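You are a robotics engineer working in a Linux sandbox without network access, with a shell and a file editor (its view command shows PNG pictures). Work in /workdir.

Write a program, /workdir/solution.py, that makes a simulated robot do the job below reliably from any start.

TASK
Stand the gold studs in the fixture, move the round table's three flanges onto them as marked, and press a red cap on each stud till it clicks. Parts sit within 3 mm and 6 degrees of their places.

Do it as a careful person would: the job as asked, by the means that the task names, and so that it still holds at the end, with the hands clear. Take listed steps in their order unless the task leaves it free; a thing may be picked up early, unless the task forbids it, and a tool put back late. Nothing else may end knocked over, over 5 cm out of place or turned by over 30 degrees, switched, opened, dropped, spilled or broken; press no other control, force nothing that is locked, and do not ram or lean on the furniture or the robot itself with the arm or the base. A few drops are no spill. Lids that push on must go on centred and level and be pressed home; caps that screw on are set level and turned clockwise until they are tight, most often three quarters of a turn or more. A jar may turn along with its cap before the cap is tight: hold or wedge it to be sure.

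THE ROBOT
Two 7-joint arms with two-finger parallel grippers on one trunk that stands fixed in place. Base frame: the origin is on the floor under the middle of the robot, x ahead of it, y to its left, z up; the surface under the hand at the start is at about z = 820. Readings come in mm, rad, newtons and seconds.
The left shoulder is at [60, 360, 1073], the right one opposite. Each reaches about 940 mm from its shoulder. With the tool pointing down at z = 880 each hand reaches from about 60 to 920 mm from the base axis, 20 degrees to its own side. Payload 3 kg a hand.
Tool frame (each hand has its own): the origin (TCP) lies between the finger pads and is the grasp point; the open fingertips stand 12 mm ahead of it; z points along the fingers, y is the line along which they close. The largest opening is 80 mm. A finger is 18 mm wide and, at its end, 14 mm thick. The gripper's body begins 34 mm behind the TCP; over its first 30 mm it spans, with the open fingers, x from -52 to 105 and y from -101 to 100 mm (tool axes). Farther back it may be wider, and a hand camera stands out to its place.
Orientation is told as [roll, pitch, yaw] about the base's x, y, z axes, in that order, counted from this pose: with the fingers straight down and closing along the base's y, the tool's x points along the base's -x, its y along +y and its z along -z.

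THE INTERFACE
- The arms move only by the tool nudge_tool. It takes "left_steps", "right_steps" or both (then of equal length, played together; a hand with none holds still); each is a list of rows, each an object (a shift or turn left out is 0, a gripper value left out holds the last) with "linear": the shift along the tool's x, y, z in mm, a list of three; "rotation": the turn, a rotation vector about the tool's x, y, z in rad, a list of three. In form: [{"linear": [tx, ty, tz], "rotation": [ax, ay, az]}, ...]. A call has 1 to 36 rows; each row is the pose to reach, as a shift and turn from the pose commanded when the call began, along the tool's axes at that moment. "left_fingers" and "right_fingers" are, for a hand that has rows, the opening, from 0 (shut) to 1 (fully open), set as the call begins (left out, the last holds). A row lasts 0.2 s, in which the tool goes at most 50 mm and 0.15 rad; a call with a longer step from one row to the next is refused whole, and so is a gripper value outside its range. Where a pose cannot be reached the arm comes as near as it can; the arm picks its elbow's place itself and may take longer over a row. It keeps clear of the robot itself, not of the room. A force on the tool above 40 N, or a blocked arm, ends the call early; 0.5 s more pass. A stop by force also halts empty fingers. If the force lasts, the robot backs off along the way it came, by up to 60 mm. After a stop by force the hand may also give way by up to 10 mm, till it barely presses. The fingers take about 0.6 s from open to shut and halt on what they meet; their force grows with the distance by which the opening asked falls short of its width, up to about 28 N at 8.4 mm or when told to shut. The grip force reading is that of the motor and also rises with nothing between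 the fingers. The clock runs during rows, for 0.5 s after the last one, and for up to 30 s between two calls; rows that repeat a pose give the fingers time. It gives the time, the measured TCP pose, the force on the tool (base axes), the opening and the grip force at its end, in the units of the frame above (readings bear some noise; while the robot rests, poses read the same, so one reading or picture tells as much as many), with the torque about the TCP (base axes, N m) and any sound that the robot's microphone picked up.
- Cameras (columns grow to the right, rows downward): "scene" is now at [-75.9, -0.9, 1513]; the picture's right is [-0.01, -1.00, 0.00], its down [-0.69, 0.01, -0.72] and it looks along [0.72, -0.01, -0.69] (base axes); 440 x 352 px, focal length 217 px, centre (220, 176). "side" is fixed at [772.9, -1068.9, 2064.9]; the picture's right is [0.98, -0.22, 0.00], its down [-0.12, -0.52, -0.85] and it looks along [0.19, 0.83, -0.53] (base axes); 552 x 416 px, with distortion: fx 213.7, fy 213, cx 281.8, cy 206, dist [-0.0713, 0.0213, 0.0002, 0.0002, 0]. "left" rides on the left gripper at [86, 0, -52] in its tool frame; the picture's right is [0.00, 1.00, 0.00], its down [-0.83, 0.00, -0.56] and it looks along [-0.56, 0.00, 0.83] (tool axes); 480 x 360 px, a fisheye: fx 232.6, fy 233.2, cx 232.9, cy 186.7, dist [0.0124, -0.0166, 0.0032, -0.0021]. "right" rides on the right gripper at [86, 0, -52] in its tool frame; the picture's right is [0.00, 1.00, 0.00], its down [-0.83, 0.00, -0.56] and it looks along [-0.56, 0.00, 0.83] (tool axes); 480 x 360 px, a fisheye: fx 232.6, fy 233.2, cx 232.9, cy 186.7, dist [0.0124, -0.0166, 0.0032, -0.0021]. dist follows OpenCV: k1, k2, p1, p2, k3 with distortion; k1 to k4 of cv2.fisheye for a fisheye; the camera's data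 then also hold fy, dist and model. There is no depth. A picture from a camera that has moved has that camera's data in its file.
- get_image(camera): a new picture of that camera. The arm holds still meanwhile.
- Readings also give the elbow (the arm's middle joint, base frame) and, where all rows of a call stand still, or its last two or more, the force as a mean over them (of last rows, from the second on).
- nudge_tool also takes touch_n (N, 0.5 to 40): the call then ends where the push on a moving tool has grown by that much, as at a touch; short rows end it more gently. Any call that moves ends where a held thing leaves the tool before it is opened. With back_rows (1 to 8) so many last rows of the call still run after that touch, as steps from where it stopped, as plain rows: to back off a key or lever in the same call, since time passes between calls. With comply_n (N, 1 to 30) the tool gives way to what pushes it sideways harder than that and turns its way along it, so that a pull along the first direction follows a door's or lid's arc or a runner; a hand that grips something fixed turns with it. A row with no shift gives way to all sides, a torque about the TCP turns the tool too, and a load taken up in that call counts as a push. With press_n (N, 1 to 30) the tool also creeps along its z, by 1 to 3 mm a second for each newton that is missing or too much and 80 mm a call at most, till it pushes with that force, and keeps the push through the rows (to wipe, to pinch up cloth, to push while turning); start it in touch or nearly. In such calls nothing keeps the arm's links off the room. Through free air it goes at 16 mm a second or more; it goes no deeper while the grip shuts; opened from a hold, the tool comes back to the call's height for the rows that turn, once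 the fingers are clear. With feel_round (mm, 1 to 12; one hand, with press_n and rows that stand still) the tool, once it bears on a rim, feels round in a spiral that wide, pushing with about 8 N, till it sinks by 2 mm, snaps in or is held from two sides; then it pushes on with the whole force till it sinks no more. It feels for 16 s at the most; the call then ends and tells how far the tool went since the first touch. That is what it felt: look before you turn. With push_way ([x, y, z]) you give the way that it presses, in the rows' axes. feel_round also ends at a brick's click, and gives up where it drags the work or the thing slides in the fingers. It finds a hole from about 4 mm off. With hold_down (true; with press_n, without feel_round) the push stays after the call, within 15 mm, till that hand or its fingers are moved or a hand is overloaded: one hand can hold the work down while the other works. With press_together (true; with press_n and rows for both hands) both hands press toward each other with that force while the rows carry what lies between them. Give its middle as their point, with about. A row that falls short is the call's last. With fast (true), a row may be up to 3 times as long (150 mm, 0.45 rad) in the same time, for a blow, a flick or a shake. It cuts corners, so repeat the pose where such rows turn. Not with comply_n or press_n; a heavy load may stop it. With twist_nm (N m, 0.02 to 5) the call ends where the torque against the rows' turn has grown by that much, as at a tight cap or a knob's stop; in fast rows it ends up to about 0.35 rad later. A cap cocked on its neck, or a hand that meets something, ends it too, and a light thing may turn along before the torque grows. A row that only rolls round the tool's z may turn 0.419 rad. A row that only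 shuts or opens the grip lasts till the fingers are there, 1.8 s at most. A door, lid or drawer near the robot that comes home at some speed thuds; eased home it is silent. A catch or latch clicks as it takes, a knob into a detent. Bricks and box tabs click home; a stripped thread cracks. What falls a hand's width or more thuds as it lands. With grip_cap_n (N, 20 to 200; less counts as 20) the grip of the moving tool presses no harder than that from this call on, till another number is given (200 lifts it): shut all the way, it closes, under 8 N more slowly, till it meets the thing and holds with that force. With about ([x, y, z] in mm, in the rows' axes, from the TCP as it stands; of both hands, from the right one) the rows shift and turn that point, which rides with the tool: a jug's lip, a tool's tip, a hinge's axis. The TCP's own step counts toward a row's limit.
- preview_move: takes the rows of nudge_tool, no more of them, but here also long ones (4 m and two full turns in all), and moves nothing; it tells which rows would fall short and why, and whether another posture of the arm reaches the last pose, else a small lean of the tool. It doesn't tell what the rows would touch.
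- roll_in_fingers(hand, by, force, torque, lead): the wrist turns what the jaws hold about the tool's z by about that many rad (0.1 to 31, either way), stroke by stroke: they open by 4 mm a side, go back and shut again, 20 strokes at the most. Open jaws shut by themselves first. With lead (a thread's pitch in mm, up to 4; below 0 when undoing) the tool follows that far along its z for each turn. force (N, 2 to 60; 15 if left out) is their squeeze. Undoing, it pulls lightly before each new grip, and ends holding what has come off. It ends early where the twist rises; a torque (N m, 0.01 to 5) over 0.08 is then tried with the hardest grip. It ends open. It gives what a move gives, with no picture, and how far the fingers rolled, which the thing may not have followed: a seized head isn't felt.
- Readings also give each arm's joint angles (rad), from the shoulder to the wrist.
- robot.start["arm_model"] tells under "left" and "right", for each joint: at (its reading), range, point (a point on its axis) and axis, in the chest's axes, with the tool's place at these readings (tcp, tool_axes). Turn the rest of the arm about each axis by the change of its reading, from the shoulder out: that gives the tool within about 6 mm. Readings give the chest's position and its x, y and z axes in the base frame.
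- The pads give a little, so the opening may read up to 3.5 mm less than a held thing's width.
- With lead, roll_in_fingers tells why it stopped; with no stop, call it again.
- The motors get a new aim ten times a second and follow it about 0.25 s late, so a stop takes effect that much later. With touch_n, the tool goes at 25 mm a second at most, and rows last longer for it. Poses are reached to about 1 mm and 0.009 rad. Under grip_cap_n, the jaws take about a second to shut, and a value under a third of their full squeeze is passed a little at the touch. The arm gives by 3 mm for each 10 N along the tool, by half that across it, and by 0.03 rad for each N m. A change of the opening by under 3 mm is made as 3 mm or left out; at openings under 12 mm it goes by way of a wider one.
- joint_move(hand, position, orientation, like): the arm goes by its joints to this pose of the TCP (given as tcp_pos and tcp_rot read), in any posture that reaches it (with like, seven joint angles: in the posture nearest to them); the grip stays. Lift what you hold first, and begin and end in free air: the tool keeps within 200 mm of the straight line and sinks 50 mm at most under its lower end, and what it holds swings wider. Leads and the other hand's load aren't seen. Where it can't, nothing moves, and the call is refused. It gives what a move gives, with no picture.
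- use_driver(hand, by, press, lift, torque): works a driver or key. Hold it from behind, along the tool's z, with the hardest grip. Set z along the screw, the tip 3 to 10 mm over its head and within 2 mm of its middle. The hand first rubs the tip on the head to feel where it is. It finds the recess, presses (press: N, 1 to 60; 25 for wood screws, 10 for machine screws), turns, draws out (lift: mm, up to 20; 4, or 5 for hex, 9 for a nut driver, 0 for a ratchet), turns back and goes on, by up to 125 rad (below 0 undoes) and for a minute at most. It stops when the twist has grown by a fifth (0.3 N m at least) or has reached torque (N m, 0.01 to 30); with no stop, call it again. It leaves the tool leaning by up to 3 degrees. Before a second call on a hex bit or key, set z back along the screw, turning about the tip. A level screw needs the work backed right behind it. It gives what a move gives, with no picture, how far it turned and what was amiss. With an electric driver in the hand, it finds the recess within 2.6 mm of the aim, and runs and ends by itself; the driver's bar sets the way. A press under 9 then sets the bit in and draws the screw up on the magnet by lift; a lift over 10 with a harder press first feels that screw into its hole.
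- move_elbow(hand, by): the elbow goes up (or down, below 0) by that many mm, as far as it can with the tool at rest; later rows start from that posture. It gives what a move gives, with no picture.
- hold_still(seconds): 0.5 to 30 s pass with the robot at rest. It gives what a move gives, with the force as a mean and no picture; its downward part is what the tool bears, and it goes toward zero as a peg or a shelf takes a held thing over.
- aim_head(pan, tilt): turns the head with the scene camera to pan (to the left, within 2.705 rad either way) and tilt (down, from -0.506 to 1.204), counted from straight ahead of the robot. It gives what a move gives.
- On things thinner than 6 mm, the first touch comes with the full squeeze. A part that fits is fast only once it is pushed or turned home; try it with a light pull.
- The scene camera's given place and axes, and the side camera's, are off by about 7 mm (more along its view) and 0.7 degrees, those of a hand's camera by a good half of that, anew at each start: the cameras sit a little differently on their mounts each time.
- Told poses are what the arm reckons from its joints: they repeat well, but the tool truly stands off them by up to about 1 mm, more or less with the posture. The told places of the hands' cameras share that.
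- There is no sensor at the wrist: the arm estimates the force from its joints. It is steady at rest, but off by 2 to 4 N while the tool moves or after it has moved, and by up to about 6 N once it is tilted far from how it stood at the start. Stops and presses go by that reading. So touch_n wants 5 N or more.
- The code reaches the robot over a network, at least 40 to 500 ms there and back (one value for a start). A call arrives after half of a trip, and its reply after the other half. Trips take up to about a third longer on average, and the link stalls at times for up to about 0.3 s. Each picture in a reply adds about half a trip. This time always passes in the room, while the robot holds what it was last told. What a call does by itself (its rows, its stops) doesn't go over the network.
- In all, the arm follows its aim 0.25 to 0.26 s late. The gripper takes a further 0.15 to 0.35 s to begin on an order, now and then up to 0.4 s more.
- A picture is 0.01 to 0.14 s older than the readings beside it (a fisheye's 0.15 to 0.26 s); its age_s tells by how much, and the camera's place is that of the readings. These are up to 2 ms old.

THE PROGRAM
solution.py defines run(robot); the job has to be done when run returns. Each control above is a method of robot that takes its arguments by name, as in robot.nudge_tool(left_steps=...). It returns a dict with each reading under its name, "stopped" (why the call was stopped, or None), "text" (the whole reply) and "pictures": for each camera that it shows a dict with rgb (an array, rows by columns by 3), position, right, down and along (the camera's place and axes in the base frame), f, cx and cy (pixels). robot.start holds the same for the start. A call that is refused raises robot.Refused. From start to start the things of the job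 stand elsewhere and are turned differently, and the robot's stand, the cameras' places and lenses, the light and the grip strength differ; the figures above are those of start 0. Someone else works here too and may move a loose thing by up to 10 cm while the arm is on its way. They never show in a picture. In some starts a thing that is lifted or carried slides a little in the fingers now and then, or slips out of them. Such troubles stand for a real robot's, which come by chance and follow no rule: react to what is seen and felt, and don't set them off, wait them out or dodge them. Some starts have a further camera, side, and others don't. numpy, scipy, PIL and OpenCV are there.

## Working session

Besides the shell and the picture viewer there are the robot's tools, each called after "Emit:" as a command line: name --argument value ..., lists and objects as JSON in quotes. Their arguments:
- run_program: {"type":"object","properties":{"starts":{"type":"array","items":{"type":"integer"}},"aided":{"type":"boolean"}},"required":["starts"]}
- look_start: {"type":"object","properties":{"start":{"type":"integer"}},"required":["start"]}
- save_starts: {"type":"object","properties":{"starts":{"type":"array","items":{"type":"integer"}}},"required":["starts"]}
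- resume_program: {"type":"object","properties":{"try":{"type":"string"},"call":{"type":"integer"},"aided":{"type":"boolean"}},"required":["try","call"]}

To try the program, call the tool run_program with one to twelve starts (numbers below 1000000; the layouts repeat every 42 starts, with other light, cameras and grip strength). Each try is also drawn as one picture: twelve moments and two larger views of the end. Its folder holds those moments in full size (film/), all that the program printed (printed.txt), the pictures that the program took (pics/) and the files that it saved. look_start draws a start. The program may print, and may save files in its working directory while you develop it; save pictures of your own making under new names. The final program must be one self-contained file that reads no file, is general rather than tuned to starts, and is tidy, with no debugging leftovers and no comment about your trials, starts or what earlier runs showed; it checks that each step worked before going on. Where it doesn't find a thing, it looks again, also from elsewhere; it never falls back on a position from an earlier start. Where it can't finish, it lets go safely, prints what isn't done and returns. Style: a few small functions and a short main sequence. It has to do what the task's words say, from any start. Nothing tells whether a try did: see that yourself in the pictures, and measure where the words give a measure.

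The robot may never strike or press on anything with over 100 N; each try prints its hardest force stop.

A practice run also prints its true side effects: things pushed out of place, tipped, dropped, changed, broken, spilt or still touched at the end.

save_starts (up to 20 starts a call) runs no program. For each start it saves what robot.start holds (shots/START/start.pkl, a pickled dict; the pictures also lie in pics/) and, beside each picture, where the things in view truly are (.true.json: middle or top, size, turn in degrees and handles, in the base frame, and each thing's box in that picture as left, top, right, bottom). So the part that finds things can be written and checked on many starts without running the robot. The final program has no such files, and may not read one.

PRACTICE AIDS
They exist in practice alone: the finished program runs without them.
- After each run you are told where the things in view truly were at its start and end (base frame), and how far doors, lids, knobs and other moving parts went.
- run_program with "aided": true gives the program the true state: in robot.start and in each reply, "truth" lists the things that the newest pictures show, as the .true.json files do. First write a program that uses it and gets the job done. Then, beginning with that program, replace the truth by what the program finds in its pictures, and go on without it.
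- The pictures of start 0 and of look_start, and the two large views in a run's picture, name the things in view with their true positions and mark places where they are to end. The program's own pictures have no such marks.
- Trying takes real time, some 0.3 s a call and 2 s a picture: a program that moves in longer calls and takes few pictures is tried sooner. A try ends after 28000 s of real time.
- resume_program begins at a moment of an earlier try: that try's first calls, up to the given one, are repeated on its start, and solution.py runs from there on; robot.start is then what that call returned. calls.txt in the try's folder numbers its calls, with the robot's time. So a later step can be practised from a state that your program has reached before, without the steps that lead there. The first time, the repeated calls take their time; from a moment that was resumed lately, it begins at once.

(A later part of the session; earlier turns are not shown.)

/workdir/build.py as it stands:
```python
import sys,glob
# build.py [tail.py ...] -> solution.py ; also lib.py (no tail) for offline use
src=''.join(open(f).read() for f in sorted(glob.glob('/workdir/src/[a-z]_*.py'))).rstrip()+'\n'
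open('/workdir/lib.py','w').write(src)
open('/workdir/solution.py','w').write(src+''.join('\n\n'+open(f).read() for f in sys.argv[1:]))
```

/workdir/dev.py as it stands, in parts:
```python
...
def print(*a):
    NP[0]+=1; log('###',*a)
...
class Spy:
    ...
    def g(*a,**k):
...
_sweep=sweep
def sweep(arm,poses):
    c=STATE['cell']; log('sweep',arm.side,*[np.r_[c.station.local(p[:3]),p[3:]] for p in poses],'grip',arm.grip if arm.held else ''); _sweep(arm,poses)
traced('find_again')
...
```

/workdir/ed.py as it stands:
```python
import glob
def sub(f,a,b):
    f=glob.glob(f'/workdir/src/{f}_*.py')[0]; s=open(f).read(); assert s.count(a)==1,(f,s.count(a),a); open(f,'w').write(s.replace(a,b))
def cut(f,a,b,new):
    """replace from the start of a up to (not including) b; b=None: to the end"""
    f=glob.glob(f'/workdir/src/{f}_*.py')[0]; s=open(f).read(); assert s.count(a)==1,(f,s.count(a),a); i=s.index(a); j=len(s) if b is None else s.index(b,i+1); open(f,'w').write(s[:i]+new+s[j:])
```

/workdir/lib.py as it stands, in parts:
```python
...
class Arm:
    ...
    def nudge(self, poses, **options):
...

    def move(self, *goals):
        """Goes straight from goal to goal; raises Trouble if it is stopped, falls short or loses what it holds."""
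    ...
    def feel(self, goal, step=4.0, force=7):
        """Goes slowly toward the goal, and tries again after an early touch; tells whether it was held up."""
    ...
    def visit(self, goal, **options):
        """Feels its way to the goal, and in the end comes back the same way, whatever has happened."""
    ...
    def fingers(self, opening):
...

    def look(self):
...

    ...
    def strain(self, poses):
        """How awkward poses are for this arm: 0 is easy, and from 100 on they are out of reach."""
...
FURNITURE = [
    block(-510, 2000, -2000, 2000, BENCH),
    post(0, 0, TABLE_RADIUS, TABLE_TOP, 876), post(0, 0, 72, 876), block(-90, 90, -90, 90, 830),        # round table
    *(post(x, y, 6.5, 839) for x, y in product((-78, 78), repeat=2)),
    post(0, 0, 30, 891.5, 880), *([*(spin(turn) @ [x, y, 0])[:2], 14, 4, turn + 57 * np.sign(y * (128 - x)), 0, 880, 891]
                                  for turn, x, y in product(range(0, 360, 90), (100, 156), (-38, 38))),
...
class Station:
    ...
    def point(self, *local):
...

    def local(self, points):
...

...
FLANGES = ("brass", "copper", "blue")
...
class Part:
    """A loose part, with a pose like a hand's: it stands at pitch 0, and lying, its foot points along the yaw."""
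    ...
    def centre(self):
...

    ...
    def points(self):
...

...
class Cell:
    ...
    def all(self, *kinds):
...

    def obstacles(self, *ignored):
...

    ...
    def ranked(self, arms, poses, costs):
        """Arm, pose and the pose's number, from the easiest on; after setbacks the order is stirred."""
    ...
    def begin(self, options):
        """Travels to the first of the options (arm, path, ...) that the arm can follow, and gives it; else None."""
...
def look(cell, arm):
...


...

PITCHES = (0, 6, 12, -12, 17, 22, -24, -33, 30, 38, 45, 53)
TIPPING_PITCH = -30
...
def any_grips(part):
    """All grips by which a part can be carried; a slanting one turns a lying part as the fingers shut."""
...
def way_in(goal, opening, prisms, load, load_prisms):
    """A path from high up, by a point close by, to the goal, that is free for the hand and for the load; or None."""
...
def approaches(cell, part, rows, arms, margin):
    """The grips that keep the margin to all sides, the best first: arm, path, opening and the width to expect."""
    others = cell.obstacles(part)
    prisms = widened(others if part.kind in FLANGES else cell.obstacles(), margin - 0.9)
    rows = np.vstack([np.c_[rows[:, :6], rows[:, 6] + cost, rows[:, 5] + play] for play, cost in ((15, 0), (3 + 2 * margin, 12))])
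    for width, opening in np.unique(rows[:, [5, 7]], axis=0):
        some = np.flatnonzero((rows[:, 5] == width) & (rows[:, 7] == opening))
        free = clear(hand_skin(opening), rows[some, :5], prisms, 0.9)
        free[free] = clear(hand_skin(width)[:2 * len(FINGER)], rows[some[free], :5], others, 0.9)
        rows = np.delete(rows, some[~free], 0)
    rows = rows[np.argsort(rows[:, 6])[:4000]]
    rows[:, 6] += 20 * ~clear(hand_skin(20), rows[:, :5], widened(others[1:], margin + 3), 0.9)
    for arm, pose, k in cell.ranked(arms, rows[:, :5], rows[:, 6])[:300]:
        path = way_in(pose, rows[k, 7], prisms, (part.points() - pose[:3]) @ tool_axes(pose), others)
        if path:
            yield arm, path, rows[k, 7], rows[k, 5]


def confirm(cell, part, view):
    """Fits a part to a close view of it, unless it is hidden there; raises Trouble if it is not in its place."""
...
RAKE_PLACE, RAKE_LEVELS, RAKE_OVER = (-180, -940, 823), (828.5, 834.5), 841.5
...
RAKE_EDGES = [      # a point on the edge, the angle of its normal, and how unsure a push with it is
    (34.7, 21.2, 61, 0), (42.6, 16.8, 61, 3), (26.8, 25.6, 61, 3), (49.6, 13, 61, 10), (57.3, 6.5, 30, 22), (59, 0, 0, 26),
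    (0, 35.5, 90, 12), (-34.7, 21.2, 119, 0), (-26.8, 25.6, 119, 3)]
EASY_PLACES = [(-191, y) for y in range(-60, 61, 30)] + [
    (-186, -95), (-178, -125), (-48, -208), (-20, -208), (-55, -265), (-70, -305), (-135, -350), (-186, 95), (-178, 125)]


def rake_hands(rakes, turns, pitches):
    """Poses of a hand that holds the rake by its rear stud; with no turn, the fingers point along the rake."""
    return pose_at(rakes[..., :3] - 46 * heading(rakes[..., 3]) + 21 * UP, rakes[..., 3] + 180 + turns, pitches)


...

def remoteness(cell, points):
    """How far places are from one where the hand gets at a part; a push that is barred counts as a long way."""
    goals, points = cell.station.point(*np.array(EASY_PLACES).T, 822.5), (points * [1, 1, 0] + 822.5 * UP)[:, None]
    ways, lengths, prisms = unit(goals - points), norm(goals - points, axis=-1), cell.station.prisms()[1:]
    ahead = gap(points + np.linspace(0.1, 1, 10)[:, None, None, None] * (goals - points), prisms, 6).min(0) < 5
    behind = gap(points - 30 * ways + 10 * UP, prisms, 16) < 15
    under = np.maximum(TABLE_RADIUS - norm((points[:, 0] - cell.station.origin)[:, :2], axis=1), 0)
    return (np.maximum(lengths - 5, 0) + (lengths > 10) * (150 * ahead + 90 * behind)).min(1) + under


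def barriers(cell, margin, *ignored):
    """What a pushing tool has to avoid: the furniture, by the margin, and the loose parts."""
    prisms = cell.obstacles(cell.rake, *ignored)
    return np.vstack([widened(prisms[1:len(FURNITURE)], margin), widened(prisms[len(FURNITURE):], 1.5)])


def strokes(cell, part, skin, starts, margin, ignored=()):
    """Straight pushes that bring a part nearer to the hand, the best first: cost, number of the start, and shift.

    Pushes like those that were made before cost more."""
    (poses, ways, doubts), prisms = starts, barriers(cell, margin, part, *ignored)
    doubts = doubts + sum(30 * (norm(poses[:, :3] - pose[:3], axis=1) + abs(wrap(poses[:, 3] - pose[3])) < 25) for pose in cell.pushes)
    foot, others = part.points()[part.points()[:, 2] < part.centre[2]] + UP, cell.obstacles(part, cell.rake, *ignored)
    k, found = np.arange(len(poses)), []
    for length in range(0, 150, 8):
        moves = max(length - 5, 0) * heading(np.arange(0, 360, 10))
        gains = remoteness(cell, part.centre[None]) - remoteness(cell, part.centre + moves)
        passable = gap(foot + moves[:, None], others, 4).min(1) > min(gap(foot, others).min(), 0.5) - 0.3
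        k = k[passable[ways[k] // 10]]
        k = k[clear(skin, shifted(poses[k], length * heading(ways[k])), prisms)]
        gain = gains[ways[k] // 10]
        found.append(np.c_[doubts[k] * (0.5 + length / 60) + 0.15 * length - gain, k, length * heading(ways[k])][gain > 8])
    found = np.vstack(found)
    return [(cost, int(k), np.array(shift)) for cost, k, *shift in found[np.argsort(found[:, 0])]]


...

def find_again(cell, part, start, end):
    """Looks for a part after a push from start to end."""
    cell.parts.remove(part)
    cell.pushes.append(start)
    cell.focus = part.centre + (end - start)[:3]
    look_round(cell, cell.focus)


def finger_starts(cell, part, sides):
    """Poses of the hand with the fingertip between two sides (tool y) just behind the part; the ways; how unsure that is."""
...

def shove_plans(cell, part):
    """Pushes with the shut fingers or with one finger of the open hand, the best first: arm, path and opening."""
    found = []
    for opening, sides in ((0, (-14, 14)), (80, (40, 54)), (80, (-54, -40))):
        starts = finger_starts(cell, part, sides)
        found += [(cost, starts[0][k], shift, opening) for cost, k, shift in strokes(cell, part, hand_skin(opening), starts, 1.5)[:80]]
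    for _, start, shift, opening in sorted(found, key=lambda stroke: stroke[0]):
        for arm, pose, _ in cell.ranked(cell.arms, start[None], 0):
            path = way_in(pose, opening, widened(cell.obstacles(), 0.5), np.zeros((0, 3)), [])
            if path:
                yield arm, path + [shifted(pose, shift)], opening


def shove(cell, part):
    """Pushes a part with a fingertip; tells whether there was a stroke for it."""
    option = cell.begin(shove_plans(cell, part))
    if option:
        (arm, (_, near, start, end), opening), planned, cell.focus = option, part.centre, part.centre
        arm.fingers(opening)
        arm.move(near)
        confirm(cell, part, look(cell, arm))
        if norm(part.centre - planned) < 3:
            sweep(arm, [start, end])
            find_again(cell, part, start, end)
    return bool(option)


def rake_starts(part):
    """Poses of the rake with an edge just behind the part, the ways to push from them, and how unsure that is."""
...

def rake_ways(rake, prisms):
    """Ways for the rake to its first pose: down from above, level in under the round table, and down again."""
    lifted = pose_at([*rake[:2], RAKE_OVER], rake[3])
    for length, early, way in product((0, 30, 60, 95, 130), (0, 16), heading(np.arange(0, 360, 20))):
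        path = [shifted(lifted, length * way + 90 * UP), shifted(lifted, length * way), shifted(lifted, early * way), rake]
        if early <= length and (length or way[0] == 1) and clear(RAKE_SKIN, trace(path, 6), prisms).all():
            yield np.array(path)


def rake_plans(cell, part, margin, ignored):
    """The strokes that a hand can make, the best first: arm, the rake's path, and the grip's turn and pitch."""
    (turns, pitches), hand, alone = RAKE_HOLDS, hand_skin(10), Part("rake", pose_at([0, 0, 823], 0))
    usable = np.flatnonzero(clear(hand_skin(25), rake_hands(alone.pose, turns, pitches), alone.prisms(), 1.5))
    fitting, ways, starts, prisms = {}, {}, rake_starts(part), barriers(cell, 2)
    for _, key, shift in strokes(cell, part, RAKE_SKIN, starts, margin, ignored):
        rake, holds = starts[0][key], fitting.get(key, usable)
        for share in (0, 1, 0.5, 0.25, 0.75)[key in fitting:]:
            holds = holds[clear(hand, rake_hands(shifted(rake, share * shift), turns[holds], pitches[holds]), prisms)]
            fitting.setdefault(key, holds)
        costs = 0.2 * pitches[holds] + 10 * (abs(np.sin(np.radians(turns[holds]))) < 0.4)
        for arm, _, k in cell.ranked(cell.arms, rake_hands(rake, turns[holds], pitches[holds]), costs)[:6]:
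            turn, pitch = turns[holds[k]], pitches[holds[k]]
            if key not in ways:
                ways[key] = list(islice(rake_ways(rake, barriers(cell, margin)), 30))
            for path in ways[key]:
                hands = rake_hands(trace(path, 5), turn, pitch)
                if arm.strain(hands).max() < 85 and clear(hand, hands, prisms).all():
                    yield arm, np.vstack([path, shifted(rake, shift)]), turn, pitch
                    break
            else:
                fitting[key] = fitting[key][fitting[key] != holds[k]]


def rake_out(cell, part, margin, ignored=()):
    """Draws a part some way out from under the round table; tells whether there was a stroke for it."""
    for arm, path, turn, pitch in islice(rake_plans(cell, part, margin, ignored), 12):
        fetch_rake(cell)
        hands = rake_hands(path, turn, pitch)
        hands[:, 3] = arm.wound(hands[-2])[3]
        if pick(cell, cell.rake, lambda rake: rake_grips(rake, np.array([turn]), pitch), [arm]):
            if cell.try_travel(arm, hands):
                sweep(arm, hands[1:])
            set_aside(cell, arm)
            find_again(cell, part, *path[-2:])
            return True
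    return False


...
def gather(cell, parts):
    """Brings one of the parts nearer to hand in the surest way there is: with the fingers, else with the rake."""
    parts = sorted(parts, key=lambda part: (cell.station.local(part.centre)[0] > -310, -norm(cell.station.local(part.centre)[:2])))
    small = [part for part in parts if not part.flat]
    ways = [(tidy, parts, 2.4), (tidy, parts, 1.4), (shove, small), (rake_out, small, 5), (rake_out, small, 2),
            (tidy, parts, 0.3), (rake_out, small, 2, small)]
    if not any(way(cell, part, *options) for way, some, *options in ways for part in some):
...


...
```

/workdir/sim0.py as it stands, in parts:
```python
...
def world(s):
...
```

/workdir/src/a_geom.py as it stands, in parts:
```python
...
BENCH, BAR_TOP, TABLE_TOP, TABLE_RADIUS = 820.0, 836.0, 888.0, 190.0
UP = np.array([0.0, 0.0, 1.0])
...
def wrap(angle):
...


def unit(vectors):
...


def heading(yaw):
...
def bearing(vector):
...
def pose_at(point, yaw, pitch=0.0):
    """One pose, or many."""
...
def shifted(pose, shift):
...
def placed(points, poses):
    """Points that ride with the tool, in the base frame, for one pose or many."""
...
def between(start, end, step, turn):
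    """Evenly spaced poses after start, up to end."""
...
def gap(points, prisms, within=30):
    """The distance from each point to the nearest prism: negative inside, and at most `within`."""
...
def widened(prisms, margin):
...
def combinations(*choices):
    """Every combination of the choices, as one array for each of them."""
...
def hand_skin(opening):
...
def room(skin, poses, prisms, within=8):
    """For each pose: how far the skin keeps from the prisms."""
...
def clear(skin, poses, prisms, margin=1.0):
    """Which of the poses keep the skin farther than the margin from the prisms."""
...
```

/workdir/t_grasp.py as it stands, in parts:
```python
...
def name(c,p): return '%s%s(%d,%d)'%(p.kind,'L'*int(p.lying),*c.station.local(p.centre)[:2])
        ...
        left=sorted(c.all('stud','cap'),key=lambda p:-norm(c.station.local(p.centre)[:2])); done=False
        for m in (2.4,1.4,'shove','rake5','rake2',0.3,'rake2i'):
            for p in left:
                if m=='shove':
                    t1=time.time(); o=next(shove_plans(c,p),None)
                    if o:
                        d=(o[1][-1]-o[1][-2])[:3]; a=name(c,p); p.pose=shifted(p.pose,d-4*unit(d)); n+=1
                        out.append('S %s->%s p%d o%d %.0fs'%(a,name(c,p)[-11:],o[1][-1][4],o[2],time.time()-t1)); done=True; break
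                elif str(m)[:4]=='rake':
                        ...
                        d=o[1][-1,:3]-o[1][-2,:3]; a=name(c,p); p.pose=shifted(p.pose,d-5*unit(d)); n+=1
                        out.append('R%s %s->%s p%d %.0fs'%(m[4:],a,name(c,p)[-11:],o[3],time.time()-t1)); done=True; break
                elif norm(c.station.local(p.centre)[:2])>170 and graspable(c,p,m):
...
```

```bash
cd /workdir && python - <<'EOF'
from ed import *
cut('j','EASY_PLACES = [','def rake_hands(','''EASY_PLACES = [(-191, y) for y in range(-60, 61, 30)] + [
    (-186, 95), (-178, 125), (-186, -95), (-178, -125), (-160, -138), (-140, -143), (-97, -172), (-80, -187), (-66, -201),
    (-55, -265), (-70, -305), (-135, -350)]


''')
cut('j','def sweep(','def find_again(','''def sweep(arm, poses, rise):
    """Feels its way from pose to pose as far as it gets, and comes back; given a rise, it lifts off the last stretch."""
    with ExitStack() as way_back:
        if not any(way_back.enter_context(arm.visit(pose, step=5, force=9)) for pose in poses[:-1]):
            start = arm.pose
            arm.feel(poses[-1], step=5, force=9)
            arm.nudge(between(arm.pose, shifted(arm.pose, rise * UP) if rise else start, 12, 5))


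''')
cut('j','def shove_plans(','def rake_ways(','''def rolling_starts(cell, cap):
    """The same for the shut fingertips bearing on top of a lying cap, to roll it sideways."""
    side, yaw, ahead, aside = combinations((90, -90), np.arange(0, 360, 7.5), (-6, -3, 0, 3), (-6, 0, 6))
    way = np.round((cap.pose[3] + side) / 10).astype(int) * 10 % 360
    poses = pose_at(cap.centre + ahead[:, None] * heading(way) + aside[:, None] * heading(way + 90) + 17.5 * UP, yaw)
    return poses, way, 3 * ahead + abs(aside) + 20 + np.minimum(*(arm.strain(poses) for arm in cell.arms))


def shove_plans(cell, part, rolling):
    """Pushes with the shut fingers or with one finger of the open hand, the best first: arm, path and opening."""
    found, prisms = [], widened(cell.obstacles(*[part] * rolling), 0.5)
    for opening, sides in ((0, (-14, 14)), (80, (40, 54)), (80, (-54, -40)))[:1 if rolling else 3]:
        starts = rolling_starts(cell, part) if rolling else finger_starts(cell, part, sides)
        found += [(cost, starts[0][k], shift, opening) for cost, k, shift in strokes(cell, part, hand_skin(opening), starts, 1.5)[:80]]
    for _, start, shift, opening in sorted(found, key=lambda stroke: stroke[0]):
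        for arm, pose, _ in cell.ranked(cell.arms, start[None], 0):
            path = way_in(pose, opening, prisms, np.zeros((0, 3)), [])
            if path:
                yield arm, path + [shifted(pose, shift)], opening


def shove(cell, part, rolling=False):
    """Pushes or rolls a part with the fingertips; tells whether there was a stroke for it."""
    option = cell.begin(shove_plans(cell, part, rolling))
    if option:
        (arm, (_, near, start, end), opening), planned, cell.focus = option, part.centre, part.centre
        arm.fingers(opening)
        arm.move(near)
        confirm(cell, part, look(cell, arm))
        if norm(part.centre - planned) < 3:
            sweep(arm, [start, end], 8 * rolling)
            find_again(cell, part, start, end)
    return bool(option)


def rake_starts(part):
    """Poses of the rake with an edge just behind the part, the ways to push from them, and how unsure that is."""
    levels = [level for level in RAKE_LEVELS if level - 2 < part.points()[:, 2].max()]
    edges = np.array(RAKE_EDGES + RAKE_HOLE * (part.kind == "cap" and part.lying))
    way, edge, mirror, lean, level = combinations(np.arange(0, 360, 10), range(len(edges)), (1, -1), (0, -12, 12, -24, 24), levels)
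    x, y, normal, doubt = (edges[edge] * np.c_[mirror ** 2, mirror, mirror, mirror ** 2]).T
    facing, yaw = heading(way + lean), way + lean - normal
    slack = np.where(edge < len(RAKE_EDGES), 4.5 + ((part.centre - part.points()) @ facing.T).max(0), -3)
    rakes = pose_at(part.centre - slack[:, None] * facing - x[:, None] * heading(yaw) - y[:, None] * heading(yaw + 90), yaw)
    rakes[:, 2] = level
    return rakes, way, doubt + 0.5 * abs(lean) + 3 * (level - RAKE_LEVELS[0])


''')
sub('j','''(-34.7, 21.2, 119, 0), (-26.8, 25.6, 119, 3)]
''','''(-34.7, 21.2, 119, 0), (-26.8, 25.6, 119, 3)]
RAKE_HOLE = [(0, 0, normal, -10) for normal in (30, 90, 150)]       # a lying cap is caught in the middle hole
''')
sub('j','''    """The strokes that a hand can make, the best first: arm, the rake's path, and the grip's turn and pitch."""''',
'''    """The strokes that a hand can make, the best first: arm, the rake's path and last rise, and the grip's turn and pitch."""''')
sub('j','''        rake, holds = starts[0][key], fitting.get(key, usable)
''','''        rake, holds = starts[0][key], fitting.get(key, usable)
        rise = (RAKE_OVER - rake[2]) * (norm(rake[:2] - part.centre[:2]) < 10)
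''')
sub('j','''        costs = 0.2 * pitches[holds]''','''        holds = holds[clear(hand, rake_hands(shifted(rake, shift + rise * UP), turns[holds], pitches[holds]), prisms)]
        costs = 0.2 * pitches[holds]''')
sub('j','yield arm, np.vstack([path, shifted(rake, shift)]), turn, pitch','yield arm, np.vstack([path, shifted(rake, shift)]), rise, turn, pitch')
sub('j','for arm, path, turn, pitch in islice','for arm, path, rise, turn, pitch in islice')
sub('j','sweep(arm, hands[1:])','sweep(arm, hands[1:], rise)')
sub('k','''    ways = [(tidy, parts, 2.4), (tidy, parts, 1.4), (shove, small), (rake_out, small, 5), (rake_out, small, 2),
            (tidy, parts, 0.3), (rake_out, small, 2, small)]''','''    caps = [part for part in parts if part.kind == "cap" and part.lying]
    ways = [(tidy, parts, 2.4), (tidy, parts, 1.4), (shove, small), (rake_out, small, 5), (rake_out, small, 2),
            (tidy, parts, 0.3), (shove, caps, True), (rake_out, small, 2, small)]''')
s=open('t_grasp.py').read()
s=s.replace("0.3,'rake2i'):","0.3,'roll','rake2i'):").replace("if m=='shove':","if m=='roll' and not(p.kind=='cap' and p.lying): continue\n                if m in('shove','roll'):")
s=s.replace("shove_plans(c,p)","shove_plans(c,p,m=='roll')").replace("d-4*unit(d))","d-4*unit(d) if m=='shove' else d/2)").replace("'S %s->%s p%d o%d %.0fs'%(a,","'%s %s->%s p%d o%d %.0fs'%(m,a,")
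s=s.replace("%(m[4:],a,name(c,p)[-11:],o[3],","%(m[4:]+'H'*int(o[2]>0),a,name(c,p)[-11:],o[4],")
open('t_grasp.py','w').write(s)
s=open('dev.py').read()
s=s.replace("def sweep(arm,poses):","def sweep(arm,poses,rise):").replace("'grip',arm.grip if arm.held else ''); _sweep(arm,poses)","'rise',rise,'grip',arm.grip if arm.held else ''); _sweep(arm,poses,rise)")
open('dev.py','w').write(s)
EOF
python build.py dev.py; (timeout 560 python t_grasp.py 0 > /tmp/g0.txt 2>&1 &) ; timeout 560 python t_grasp.py 1 > /tmp/g1.txt 2>&1; while pgrep -f t_grasp.py >/dev/null; do sleep 3; done; cat /tmp/g0.txt /tmp/g1.txt | sort -n | awk 'NF>2' | sed -E 's/ [0-9]+s ;/;/g; s/->[a-zA-Z]*/>/g' | cut -c1-330
```

```text
    edges = np.array(RAKE_EDGES + RAKE_HOLE * (part.kind == "cap" and part.lying))
    edges = np.array(RAKE_EDGES + RAKE_HOLE * (part.kind == "cap" and part.lying))
    fitting, ways, starts, prisms = {}, {}, rake_starts(part), barriers(cell, 2)
    fitting, ways, starts, prisms = {}, {}, rake_starts(part), barriers(cell, 2)
    t1=time.time(); o=next(rake_plans(c,p,int(m[4]),left if m[-1]=='i' else ()),None)
    t1=time.time(); o=next(rake_plans(c,p,int(m[4]),left if m[-1]=='i' else ()),None)
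  File "/workdir/lib.py", line 1302, in rake_starts
  File "/workdir/lib.py", line 1302, in rake_starts
  File "/workdir/lib.py", line 1325, in rake_plans
  File "/workdir/lib.py", line 1325, in rake_plans
  File "/workdir/t_grasp.py", line 21, in <module>
  File "/workdir/t_grasp.py", line 21, in <module>
0 1s m1.4 capL(-212,-168) 
Traceback (most recent call last):
Traceback (most recent call last):
TypeError: can't multiply sequence by non-int of type 'numpy.bool'
TypeError: can't multiply sequence by non-int of type 'numpy.bool'
2 7s shove capL(-83,-229)>(-83,-193) p16 o80; R5 stud(-146,-46)>(-179,12) p18; m1.4 stud(-179,12) 
4 5s R5 stud(-144,-24)>(-176,15) p18 3s 
```

```bash
cd /workdir && python - <<'EOF'
from ed import *
sub('j','''np.array(RAKE_EDGES + RAKE_HOLE * (part.kind == "cap" and part.lying))''','''np.array(RAKE_EDGES + RAKE_HOLE if part.kind == "cap" and part.lying else RAKE_EDGES)''')
EOF
cat > gs.sh <<'EOF'
#!/bin/bash
(timeout 560 python t_grasp.py ${1:-0} > /tmp/g0.txt 2>&1 &) ; timeout 560 python t_grasp.py ${2:-1} > /tmp/g1.txt 2>&1; while pgrep -f t_grasp.py >/dev/null; do sleep 3; done; cat /tmp/g0.txt /tmp/g1.txt | sort -n | awk 'NF>2' | sed -E 's/ [0-9]+s ;/;/g; s/->[a-zA-Z]*/>/g; s/ p[0-9]+//g' | cut -c1-330
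EOF
chmod +x gs.sh; python build.py dev.py; ./gs.sh
```

```text
0 1s m1.4 capL(-212,-168) 
2 7s shove capL(-83,-229)>(-83,-193) o80; R5 stud(-146,-46)>(-179,12); m1.4 stud(-179,12) 
3 8s R5H capL(-160,-50)>(-168,-100); R5 stud(-102,-90)>(-102,-165) 1s 
4 5s R5 stud(-144,-24)>(-176,15) 3s 
6 3s R5 capL(-123,-92)>(-131,-142) 1s 
7 5s R5 stud(-95,-99)>(-84,-157); R5 stud(-84,-157)>(-75,-182) 1s 
8 2s R5 stud(-101,-93)>(-101,-168) 1s 
9 6s R5 stud(-157,-9)>(-178,28) 2s 
10 4s shove studL(-187,-157)>(-174,-141) o80 1s 
12 17s shove capL(-90,-254)>(-72,-302) o80; R5 capL(-138,-106)>(-138,-141); R5 stud(-97,-141)>(-132,-141); R5H capL(-169,18)>(-169,125) 1s 
14 13s shove studL(-88,-266)>(-75,-299) o80; R5 stud(-125,-74)>(-125,-141) 1s | LEFT capL(-163,-176)
15 6s R5 stud(-91,-148)>(-91,-167) 1s 
16 6s shove capL(-93,-223)>(-93,-187) o80; R5 stud(-129,-77)>(-140,-142) 1s 
17 11s shove studL(-94,-215)>(-94,-171) p-16 o80; R5 capL(-117,-142)>(-113,-160); R2i capL(-113,-160)>(-101,-175) 1s 
18 7s shove studL(-93,-212)>(-93,-184) o80; R5 stud(-138,-87)>(-138,-138) 1s 
19 8s R5H capL(-129,-134)>(-138,-139); R5 stud(-108,-69)>(-108,-168) 1s 
20 3s R5H capL(-133,-119)>(-139,-136) 1s 
21 6s R5 stud(-132,-82)>(-121,-140); R5 stud(-124,-32)>(-124,-147) 1s 
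22 4s shove capL(-92,-248)>(-80,-314) o0 2s 
23 7s R5 stud(-160,-35)>(-185,9) 4s 
24 14s shove studL(-93,-217)>(-93,-173) p-16 o80; R5 stud(-133,-68)>(-133,-143) 1s | LEFT studL(-93,-173)
25 3s shove studL(-100,-215)>(-100,-179) o80 1s 
26 7s m1.4 capL(-131,-139) ; R5H capL(-150,-66)>(-170,-83) 1s 
27 4s m1.4 capL(-91,-274) ; R5 stud(-147,-59)>(-160,-132) 2s 
30 8s R5 stud(-115,-113)>(-94,-168); m1.4 stud(-94,-168) ; R5 stud(-110,-56)>(-125,-145) 1s 
31 6s m1.4 studL(-165,-324) ; m1.4 capL(-85,-198) ; R5 stud(-105,-122)>(-87,-169) 1s 
33 3s m1.4 capL(-180,-156) 
35 3s R5H capL(-118,-114)>(-144,-136) 1s 
36 5s m1.4 studL(-89,-267) ; R5 capL(-140,-52)>(-140,-143) 1s 
38 5s shove capL(-88,-212)>(-88,-192) o0; m1.4 capL(-88,-192) ; R5 stud(-121,-89)>(-121,-148) 1s 
40 41s R5 capL(-122,-121)>(-122,-148); shove capL(-122,-148)>(-100,-165) o0; R5 stud(-87,-121)>(-82,-147); R5 stud(-82,-147)>(-76,-157); R5 stud(-115,-38)>(-115,-145); m1.4 stud(-115,-145) ; R2i stud(-76,-157)>(-73,-175) 3s | LEFT capL(-100,-165)
41 9s shove capL(-145,-98)>(-132,-113) o0; R5H capL(-132,-113)>(-169,-91); R5 stud(-89,-107)>(-77,-172) 2s 
```

```bash
cd /workdir && python - <<'EOF'
from ed import *
cut('j','EASY_PLACES = [','def rake_hands(','''EASY_PLACES = np.array([      # where the hand gets at a part, and how narrow each place is
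    *((-191, y, 0) for y in range(-120, 121, 20)), (-175, -128, 0), (-160, -138, 0), (-145, -143, 0), (-128, -154, 8),
    (-113, -167, 12), (-101, -175, 12), (-89, -181, 10), (-76, -188, 8), (-66, -201, 3), (-55, -208, 3),
    (-55, -265, 0), (-65, -285, 0), (-70, -305, 0), (-75, -325, 0), (-135, -350, 0)])


''')
cut('j','def remoteness(','def barriers(','''def remoteness(cell, part, moves):
    """How far the part is, after each move, from a new place where the hand gets at it; a barred push is a long way."""
    goals = cell.station.point(*EASY_PLACES.T[:2], 822.5)
    hands = pose_at(goals + 15 * UP, bearing(goals - cell.station.origin), 17)
    usable = (np.minimum(*(arm.strain(hands) for arm in cell.arms)) < 85) & (norm((goals - part.centre)[:, :2], axis=1) > 10)
    goals, points = goals[usable], (part.centre * [1, 1, 0] + 822.5 * UP + moves)[:, None]
    ways, lengths, prisms = unit(goals - points), norm(goals - points, axis=-1), cell.station.prisms()[1:]
    ahead = gap(points + np.linspace(0.1, 1, 10)[:, None, None, None] * (goals - points), prisms, 6).min(0) < 5
    behind = gap(points - 30 * ways + 10 * UP, prisms, 16) < 15
    under = np.maximum(TABLE_RADIUS - norm((points[:, 0] - cell.station.origin)[:, :2], axis=1), 0)
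    return (lengths + EASY_PLACES[usable, 2] + (lengths > 10) * (150 * ahead + 90 * behind)).min(1) + under


''')
sub('j','''    for length in range(0, 150, 8):
        moves = max(length - 5, 0) * heading(np.arange(0, 360, 10))
        gains = remoteness(cell, part.centre[None]) - remoteness(cell, part.centre + moves)
''','''    for length in (0, *range(8, 32, 4), *range(32, 150, 8)):
        moves = max(length - 5, 0) * heading(np.arange(0, 360, 10))
        gains = remoteness(cell, part, np.zeros((1, 3))) - remoteness(cell, part, moves)
''')
sub('j','[gain > 8])','[gain > 6])')
cut('j','def rolling_starts(','def rake_starts(','''def shove_plans(cell, part):
    """Pushes with the shut fingers or with one finger of the open hand, the best first: arm, path and opening."""
    found = []
    for opening, sides in ((0, (-14, 14)), (80, (40, 54)), (80, (-54, -40))):
        starts = finger_starts(cell, part, sides)
        found += [(cost, starts[0][k], shift, opening) for cost, k, shift in strokes(cell, part, hand_skin(opening), starts, 1.5)[:80]]
    for _, start, shift, opening in sorted(found, key=lambda stroke: stroke[0]):
        for arm, pose, _ in cell.ranked(cell.arms, start[None], 0):
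            path = way_in(pose, opening, widened(cell.obstacles(), 0.5), np.zeros((0, 3)), [])
            if path:
                yield arm, path + [shifted(pose, shift)], opening


def shove(cell, part):
    """Pushes a part with a fingertip; tells whether there was a stroke for it."""
    option = cell.begin(shove_plans(cell, part))
    if option:
        (arm, (_, near, start, end), opening), planned, cell.focus = option, part.centre, part.centre
        arm.fingers(opening)
        arm.move(near)
        confirm(cell, part, look(cell, arm))
        if norm(part.centre - planned) < 3:
            sweep(arm, [start, end], 0)
            find_again(cell, part, start, end)
    return bool(option)


''')
sub('k','''    caps = [part for part in parts if part.kind == "cap" and part.lying]
''','')
sub('k','(shove, caps, True), (rake_out, small, 2, small)]','(rake_out, small, 2, small), (tidy, parts, -1.5)]')
sub('h','PITCHES = (0, 6, 12, -12,','PITCHES = (0, 6, -6, 12, -12,')
sub('h','((15, 0), (3 + 2 * margin, 12))','((15, 0), (max(3 + 2 * margin, 3.5), 12))')
sub('h','rows[some[free], :5], others, 0.9)','rows[some[free], :5], widened(others, min(margin, 0)), 0.9)')
s=open('t_grasp.py').read()
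s=s.replace("0.3,'roll','rake2i'):","0.3,'rake2i',-1.5):").replace("shove_plans(c,p,m=='roll')","shove_plans(c,p)")
open('t_grasp.py','w').write(s)
EOF
python build.py dev.py; ./gs.sh
```

```text
0 1s m1.4 capL(-212,-168) 
2 6s shove capL(-83,-229)>(-83,-193) o80; R5 stud(-146,-46)>(-179,12); m1.4 stud(-179,12) 
3 9s R5H capL(-160,-50)>(-160,-117); R5 stud(-102,-90)>(-102,-173) 1s 
4 5s R5 stud(-144,-24)>(-176,15) 3s 
6 4s R5 capL(-123,-92)>(-123,-151) 1s 
7 6s R5 stud(-95,-99)>(-72,-161); R5 stud(-72,-161)>(-65,-179) 2s 
8 3s R5 stud(-101,-93)>(-101,-176) 1s 
9 8s R5 stud(-157,-9)>(-184,23) 3s 
10 4s shove studL(-187,-157)>(-174,-141) o80 1s 
12 18s shove capL(-90,-254)>(-72,-302) o80; R5 capL(-138,-106)>(-144,-140); R5 stud(-97,-141)>(-132,-141); R5H capL(-169,18)>(-169,-120) 1s 
14 13s shove studL(-88,-266)>(-72,-307) o80; R5 stud(-125,-74)>(-125,-149) 1s | LEFT capL(-163,-176)
15 11s R5 stud(-91,-148)>(-91,-167) 5s 
16 7s shove capL(-93,-223)>(-93,-187) o80; R5 stud(-129,-77)>(-140,-142) 1s 
17 5s shove studL(-94,-215)>(-94,-179) p-16 o80; shove capL(-117,-142)>(-107,-159) o80; m1.4 capL(-107,-159) 
18 7s shove studL(-93,-212)>(-93,-192) o80; R5 stud(-138,-87)>(-148,-145) 1s 
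19 6s shove capL(-129,-134)>(-111,-165) o80; R5 stud(-108,-69)>(-108,-168) 1s 
20 4s R5H capL(-133,-119)>(-142,-135) 1s 
21 7s R5 stud(-132,-82)>(-120,-147); R5 stud(-124,-32)>(-124,-155) 1s 
22 3s shove capL(-92,-248)>(-92,-300) o80 2s 
23 8s R5 stud(-160,-35)>(-185,9) 5s 
24 5s shove studL(-93,-217)>(-93,-181) p-16 o80; R5 stud(-133,-68)>(-133,-143) 1s 
25 4s shove studL(-100,-215)>(-100,-179) o80 2s 
26 7s m1.4 capL(-131,-139) ; R5 capL(-150,-66)>(-187,-20) 1s 
27 4s m1.4 capL(-91,-274) ; R5 stud(-147,-59)>(-147,-142) 2s 
30 66s R5 stud(-115,-113)>(-110,-139); R5 stud(-110,-139)>(-110,-154); R5 stud(-110,-56)>(-125,-145); R2i stud(-110,-154)>(-117,-155) 14s | LEFT stud(-117,-155) stud(-125,-145)
31 7s m1.4 studL(-165,-324) ; m1.4 capL(-85,-198) ; R5 stud(-105,-122)>(-84,-177) 2s 
33 3s m1.4 capL(-180,-156) 
35 3s R5H capL(-118,-114)>(-144,-136) 1s 
36 6s m1.4 studL(-89,-267) ; R5 capL(-140,-52)>(-140,-143) 2s 
38 8s shove capL(-88,-212)>(-96,-225) o80; R5 capL(-96,-225)>(-96,-190); R5 stud(-121,-89)>(-121,-156) 1s 
40 19s shove capL(-122,-121)>(-124,-117) o80; R5H capL(-124,-117)>(-166,-110); R5 stud(-87,-121)>(-110,-121); R5 stud(-110,-121)>(-89,-176); R5 stud(-115,-38)>(-115,-169) 1s 
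41 9s shove capL(-145,-98)>(-134,-110) o0; R5 capL(-134,-110)>(-140,-144); R5 stud(-89,-107)>(-77,-172) 2s 
```

```bash
cd /workdir && cat > t_map3.py <<'EOF'
from sim0 import *
import sys
xs=range(-150,-50,8); ys=range(-122,-180,-7)
c=world(int(sys.argv[1])); c.parts=c.all(*FLANGES); print(c.station.origin,[c.station.local(p.centre)[:2].round() for p in c.parts])
print('     ',*['%4d'%x for x in xs])
for y in ys:
    row=[]
    for x in xs:
        p=Part('stud',pose_at(c.station.point(x,y,838.5),0,0)); r='.'
        if 165<np.hypot(x,y)<205:
            c.parts.append(p)
            for m,ch in ((2.4,'O'),(1.4,'o'),(0.3,'-'),(-1.5,'~')):
                if next(approaches(c,p,any_grips(p),c.arms,m),None): r=ch; break
            c.parts.remove(p)
        else: r=' '
        row.append('%4s'%r)
    print('%5d'%y,*row,flush=True)
EOF
(timeout 560 python t_map3.py 30 > /tmp/m0.txt &); timeout 560 python t_map3.py 8; sleep 15; cat /tmp/m0.txt
```

```text
[765. 125.   0.] [array([  41., -100.]), array([  0., 128.]), array([-130.,   27.])]
      -150 -142 -134 -126 -118 -110 -102  -94  -86  -78  -70  -62  -54
 -122    O    O    O    -    .                                        
 -129    O    O    O    o    .    .                                   
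 -136    O    O    O    O    .    .    .    .                         
 -143         O    O    O    o    ~    .    .    .                    
 -150              O    O    O    O    o    .    .    .    .          
 -157                   O    O    O    O    o    ~    .    .    ~    .
 -164                        O    O    O    O    O    o    -    -    -
 -171                             O    O    O    O    O    O    O    O
 -178                                       O    O    O    O    O    O
[915. 125.   0.] [array([-12., -99.]), array([ 36., 119.]), array([-128.,   -0.])]
      -150 -142 -134 -126 -118 -110 -102  -94  -86  -78  -70  -62  -54
 -122    O    O    O    -    .                                        
 -129    O    O    O    o    .    .                                   
 -136    O    O    O    O    .    .    .    .                         
 -143         O    O    O    -    .    .    .    .                    
 -150              O    O    O    o    .    .    .    .    .          
 -157                   O    O    -    ~    .    .    .    .    .    .
 -164                        O    O    O    .    .    .    .    .    .
 -171                             O    O    O    o    .    ~    .    .
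 -178                                       O    O    O    O    o    O
```

```bash
cd /workdir && python - <<'EOF'
from ed import *
cut('j','def remoteness(','def barriers(','''def goals_for(cell, part):
    """The easy places that are in reach, not crowded, and not where the part already is: x, y, z and narrowness."""
    goals = cell.station.point(*EASY_PLACES.T[:2], 822.5)
    hands = pose_at(goals + 15 * UP, bearing(goals - cell.station.origin), 17)
    usable = (np.minimum(*(arm.strain(hands) for arm in cell.arms)) < 85) & (norm((goals - part.centre)[:, :2], axis=1) > 10)
    crowded = gap(goals, cell.obstacles(part, cell.rake)[len(FURNITURE):]) < 30
    return np.c_[goals, EASY_PLACES[:, 2] + 40 * crowded][usable]


def remoteness(cell, goals, points):
    """How far points on the bench are from the goals; a push that is barred counts as a long way."""
    points = (points * [1, 1, 0] + 822.5 * UP)[:, None]
    ways, prisms = goals[:, :3] - points, cell.station.prisms()[1:]
    ahead = gap(points + np.linspace(0.1, 1, 10)[:, None, None, None] * ways, prisms, 6).min(0) < 5
    behind = gap(points - 30 * unit(ways) + 10 * UP, prisms, 16) < 15
    under = np.maximum(TABLE_RADIUS - norm((points[:, 0] - cell.station.origin)[:, :2], axis=1), 0)
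    lengths = norm(ways, axis=-1)
    return (lengths + goals[:, 3] + (lengths > 10) * (150 * ahead + 90 * behind)).min(1) + under


''')
cut('j','def strokes(','def sweep(','''def strokes(cell, part, skin, starts, margin, within, ignored=()):
    """Straight pushes that bring a part nearer to an easy place, and within so much of it: cost, start's number, shift.

    The best come first; pushes like those that were made before cost more."""
    (poses, ways, doubts), prisms, goals = starts, barriers(cell, margin, part, *ignored), goals_for(cell, part)
    doubts = doubts + sum(30 * (norm(poses[:, :3] - pose[:3], axis=1) + abs(wrap(poses[:, 3] - pose[3])) < 25) for pose in cell.pushes)
    foot, others = part.points()[part.points()[:, 2] < part.centre[2]] + UP, cell.obstacles(part, cell.rake, *ignored)
    k, found, most = np.arange(len(poses)), [], min(within, remoteness(cell, goals, part.centre[None])[0] - 6)
    for length in (0, *range(8, 32, 4), *range(32, 150, 8)):
        moves = max(length - 5, 0) * heading(np.arange(0, 360, 10))
        passable = gap(foot + moves[:, None], others, 4).min(1) > min(gap(foot, others).min(), 0.5) - 0.3
        k = k[passable[ways[k] // 10]]
        k = k[clear(skin, shifted(poses[k], length * heading(ways[k])), prisms)]
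        left = remoteness(cell, goals, part.centre + moves)[ways[k] // 10]
        found.append(np.c_[doubts[k] * (0.5 + length / 60) + 0.15 * length + left, k, length * heading(ways[k])][left < most])
    found = np.vstack(found)
    return [(cost, int(k), np.array(shift)) for cost, k, *shift in found[np.argsort(found[:, 0])]]


''')
sub('j','def shove_plans(cell, part):','def shove_plans(cell, part, within):')
sub('j','''        found += [(cost, starts[0][k], shift, opening) for cost, k, shift in strokes(cell, part, hand_skin(opening), starts, 1.5)[:80]]''',
'''        found += [(cost, starts[0][k], shift, opening)
                  for cost, k, shift in strokes(cell, part, hand_skin(opening), starts, 1.5, within)[:80]]''')
sub('j','def shove(cell, part):','def shove(cell, part, within):')
sub('j','cell.begin(shove_plans(cell, part))','cell.begin(shove_plans(cell, part, within))')
sub('j','def rake_plans(cell, part, margin, ignored):','def rake_plans(cell, part, margin, *limits):')
sub('j','starts, margin, ignored):','starts, margin, *limits):')
sub('j','def rake_out(cell, part, margin, ignored=()):','def rake_out(cell, part, *limits):')
sub('j','rake_plans(cell, part, margin, ignored), 12)','rake_plans(cell, part, *limits), 12)')
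cut('k','    ways = [(tidy','    if not any(way','''    ways = [(tidy, parts, 2.4), (tidy, parts, 1.4), (shove, small, 20), (rake_out, small, 5, 22), (rake_out, small, 2, 22),
            (tidy, parts, 0.3), (rake_out, small, 5, 999), (rake_out, small, 2, 999), (shove, small, 999),
            (rake_out, small, 2, 999, small), (tidy, parts, -2.2)]
''')
s=open('t_grasp.py').read()
s=s.replace("(2.4,1.4,'shove','rake5','rake2',0.3,'rake2i',-1.5)","(2.4,1.4,'shove','rake5','rake2',0.3,'rake5a','rake2a','shovea','rake2i',-2.2)")
s=s.replace("m in('shove','roll')","m in('shove','shovea')").replace("shove_plans(c,p)","shove_plans(c,p,999 if m[-1]=='a' else 20)").replace(" if m=='shove' else d/2","").replace("int(m[4]),left","int(m[4]),999 if m[-1] in 'ai' else 22,left")
open('t_grasp.py','w').write(s)
EOF
python build.py dev.py; ./gs.sh
```

```text
0 1s m1.4 capL(-212,-168) 
2 12s shove capL(-83,-229)>(-83,-193) o80; R5 stud(-146,-46)>(-190,-20) 7s 
3 9s R5H capL(-160,-50)>(-160,-117); R5 stud(-102,-90)>(-102,-173) 1s 
4 7s R5 stud(-144,-24)>(-144,-139) 5s 
6 4s R5 capL(-123,-92)>(-123,-151) 1s 
7 4s R5 stud(-95,-99)>(-95,-174) 1s 
8 3s R5 stud(-101,-93)>(-101,-176) 1s 
9 8s R5 stud(-157,-9)>(-184,23) 3s 
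10 4s shove studL(-187,-157)>(-174,-141) o80 1s 
12 19s shove capL(-90,-254)>(-72,-302) o80; R5 capL(-138,-106)>(-144,-140); R5 stud(-97,-141)>(-132,-141); R5H capL(-169,18)>(-169,-120) 1s 
14 35s R5 stud(-125,-74)>(-125,-149); shovea studL(-88,-266)>(-75,-299) o80 3s | LEFT capL(-163,-176)
15 29s R5a stud(-91,-148)>(-91,-167) 6s 
16 7s shove capL(-93,-223)>(-93,-187) o80; R5 stud(-129,-77)>(-140,-142) 1s 
17 6s shove studL(-94,-215)>(-94,-179) p-16 o80; R5H capL(-117,-142)>(-144,-142) 1s 
18 8s shove studL(-93,-212)>(-93,-188) o80; R5 stud(-138,-87)>(-148,-145) 1s 
19 7s shove capL(-129,-134)>(-111,-165) o80; R5 stud(-108,-69)>(-108,-168) 1s 
20 4s R5H capL(-133,-119)>(-142,-135) 1s 
21 7s R5 stud(-132,-82)>(-120,-147); R5 stud(-124,-32)>(-124,-155) 2s 
22 7s shovea capL(-92,-248)>(-92,-300) o80 2s 
23 9s R5 stud(-160,-35)>(-185,9) 6s 
24 5s shove studL(-93,-217)>(-93,-181) p-16 o80; R5 stud(-133,-68)>(-133,-143) 1s 
25 4s shove studL(-100,-215)>(-100,-179) o80 1s 
26 9s m1.4 capL(-131,-139) ; R5 capL(-150,-66)>(-187,-20) 2s 
27 5s m1.4 capL(-91,-274) ; R5 stud(-147,-59)>(-147,-142) 2s 
30 36s R5a stud(-115,-113)>(-110,-139); R5a stud(-110,-139)>(-110,-154); m0.3 stud(-110,-154) ; R5 stud(-110,-56)>(-125,-145) 1s 
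31 6s m1.4 studL(-165,-324) ; m1.4 capL(-85,-198) ; R5 stud(-105,-122)>(-84,-177) 1s 
33 3s m1.4 capL(-180,-156) 
35 4s R5H capL(-118,-114)>(-144,-136) 1s 
36 5s m1.4 studL(-89,-267) ; R5 capL(-140,-52)>(-140,-143) 1s 
38 4s shove capL(-88,-212)>(-88,-188) o0; R5 stud(-121,-89)>(-121,-156) 1s 
40 9s R5 capL(-122,-121)>(-122,-156); R5 stud(-87,-121)>(-186,-63); R5 stud(-115,-38)>(-115,-169) 1s 
41 10s R5H capL(-145,-98)>(-156,-130); R5a stud(-89,-107)>(-77,-172) 2s 
```

```bash
cd /workdir && cat > t_x.py <<'EOF'
from sim0 import *
c=world(14); print(c.station.origin)
p=min(c.all('cap'),key=lambda p:norm(c.station.local(p.centre)[:2]-[-163,-176]))
c.parts=[q for q in c.parts if q.flat or q is p]
P=c.obstacles(p)
rows=any_grips(p)
rm=np.array([room(hand_skin(r[5]+3.5),r[:5],P[1:],5) for r in rows])
for k in np.argsort(-rm)[:5]:
    r=rows[k]; g=[gap(placed(hand_skin(r[5]+3.5),r[:5]),P[i:i+1]).min() for i in range(1,len(P))]
    pts=placed(hand_skin(r[5]+3.5),r[:5]); j=np.argmin(gap(pts,P[1:]))
    print(round(float(rm[k]),1),np.r_[c.station.local(r[:3]),r[3:]].round(1),[(P[i+1][:2]-c.station.origin[:2],round(float(g[i]),1)) for i in np.argsort(g)[:3]],hand_skin(r[5]+3.5)[j])
for m in (-1.5,-2.2,-3,-4): print(m,[(np.r_[c.station.local(o[1][-1][:3]),o[1][-1][3:]],o[2]) for o in islice(approaches(c,p,rows,c.arms,m),2)])
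EOF
timeout 500 python t_x.py
```

```text
[815.  75.   0.]
-1.2 [-160.7 -167.3  837.4 -285.    -6.    28.    63.9] [(array([0., 0.]), -1.2), (array([-170.  , -249.75]), -0.8), (array([-134.5, -249.5]), 1.0)] [ -19.5 -102.   -45. ]
-1.4 [-160.7 -167.3  836.1 -285.    -6.    28.    62.6] [(array([-170.  , -249.75]), -1.4), (array([0., 0.]), -1.2), (array([-134.5, -249.5]), -0.3)] [ 10.15 -40.75 -23.  ]
-2.3 [-159.6 -167.7  836.1 -292.5    6.    26.    52.1] [(array([0., 0.]), -2.3), (array([-170.  , -249.75]), -0.7), (array([-134.5, -249.5]), -0.3)] [-52.   -14.   -55.33]
-2.6 [-160.7 -167.3  834.7 -285.    -6.    28.    59.9] [(array([0., 0.]), -2.6), (array([-134.5, -249.5]), -1.7), (array([-170.  , -249.75]), -1.4)] [-52.  -14.  -45.5]
-2.7 [-163.  -176.   835.4 -277.5   12.    28.    48.9] [(array([0., 0.]), -2.7), (array([-170.  , -249.75]), -2.7), (array([-134.5, -249.5]), -1.7)] [-52.   -14.   -55.33]
-1.5 []
-2.2 []
-3 []
-4 [(array([-160.67, -167.31,  837.37, -105.  ,    6.  ]), np.float64(43.0)), (array([-160.67, -167.31,  837.37, -105.  ,    6.  ]), np.float64(31.5))]
```

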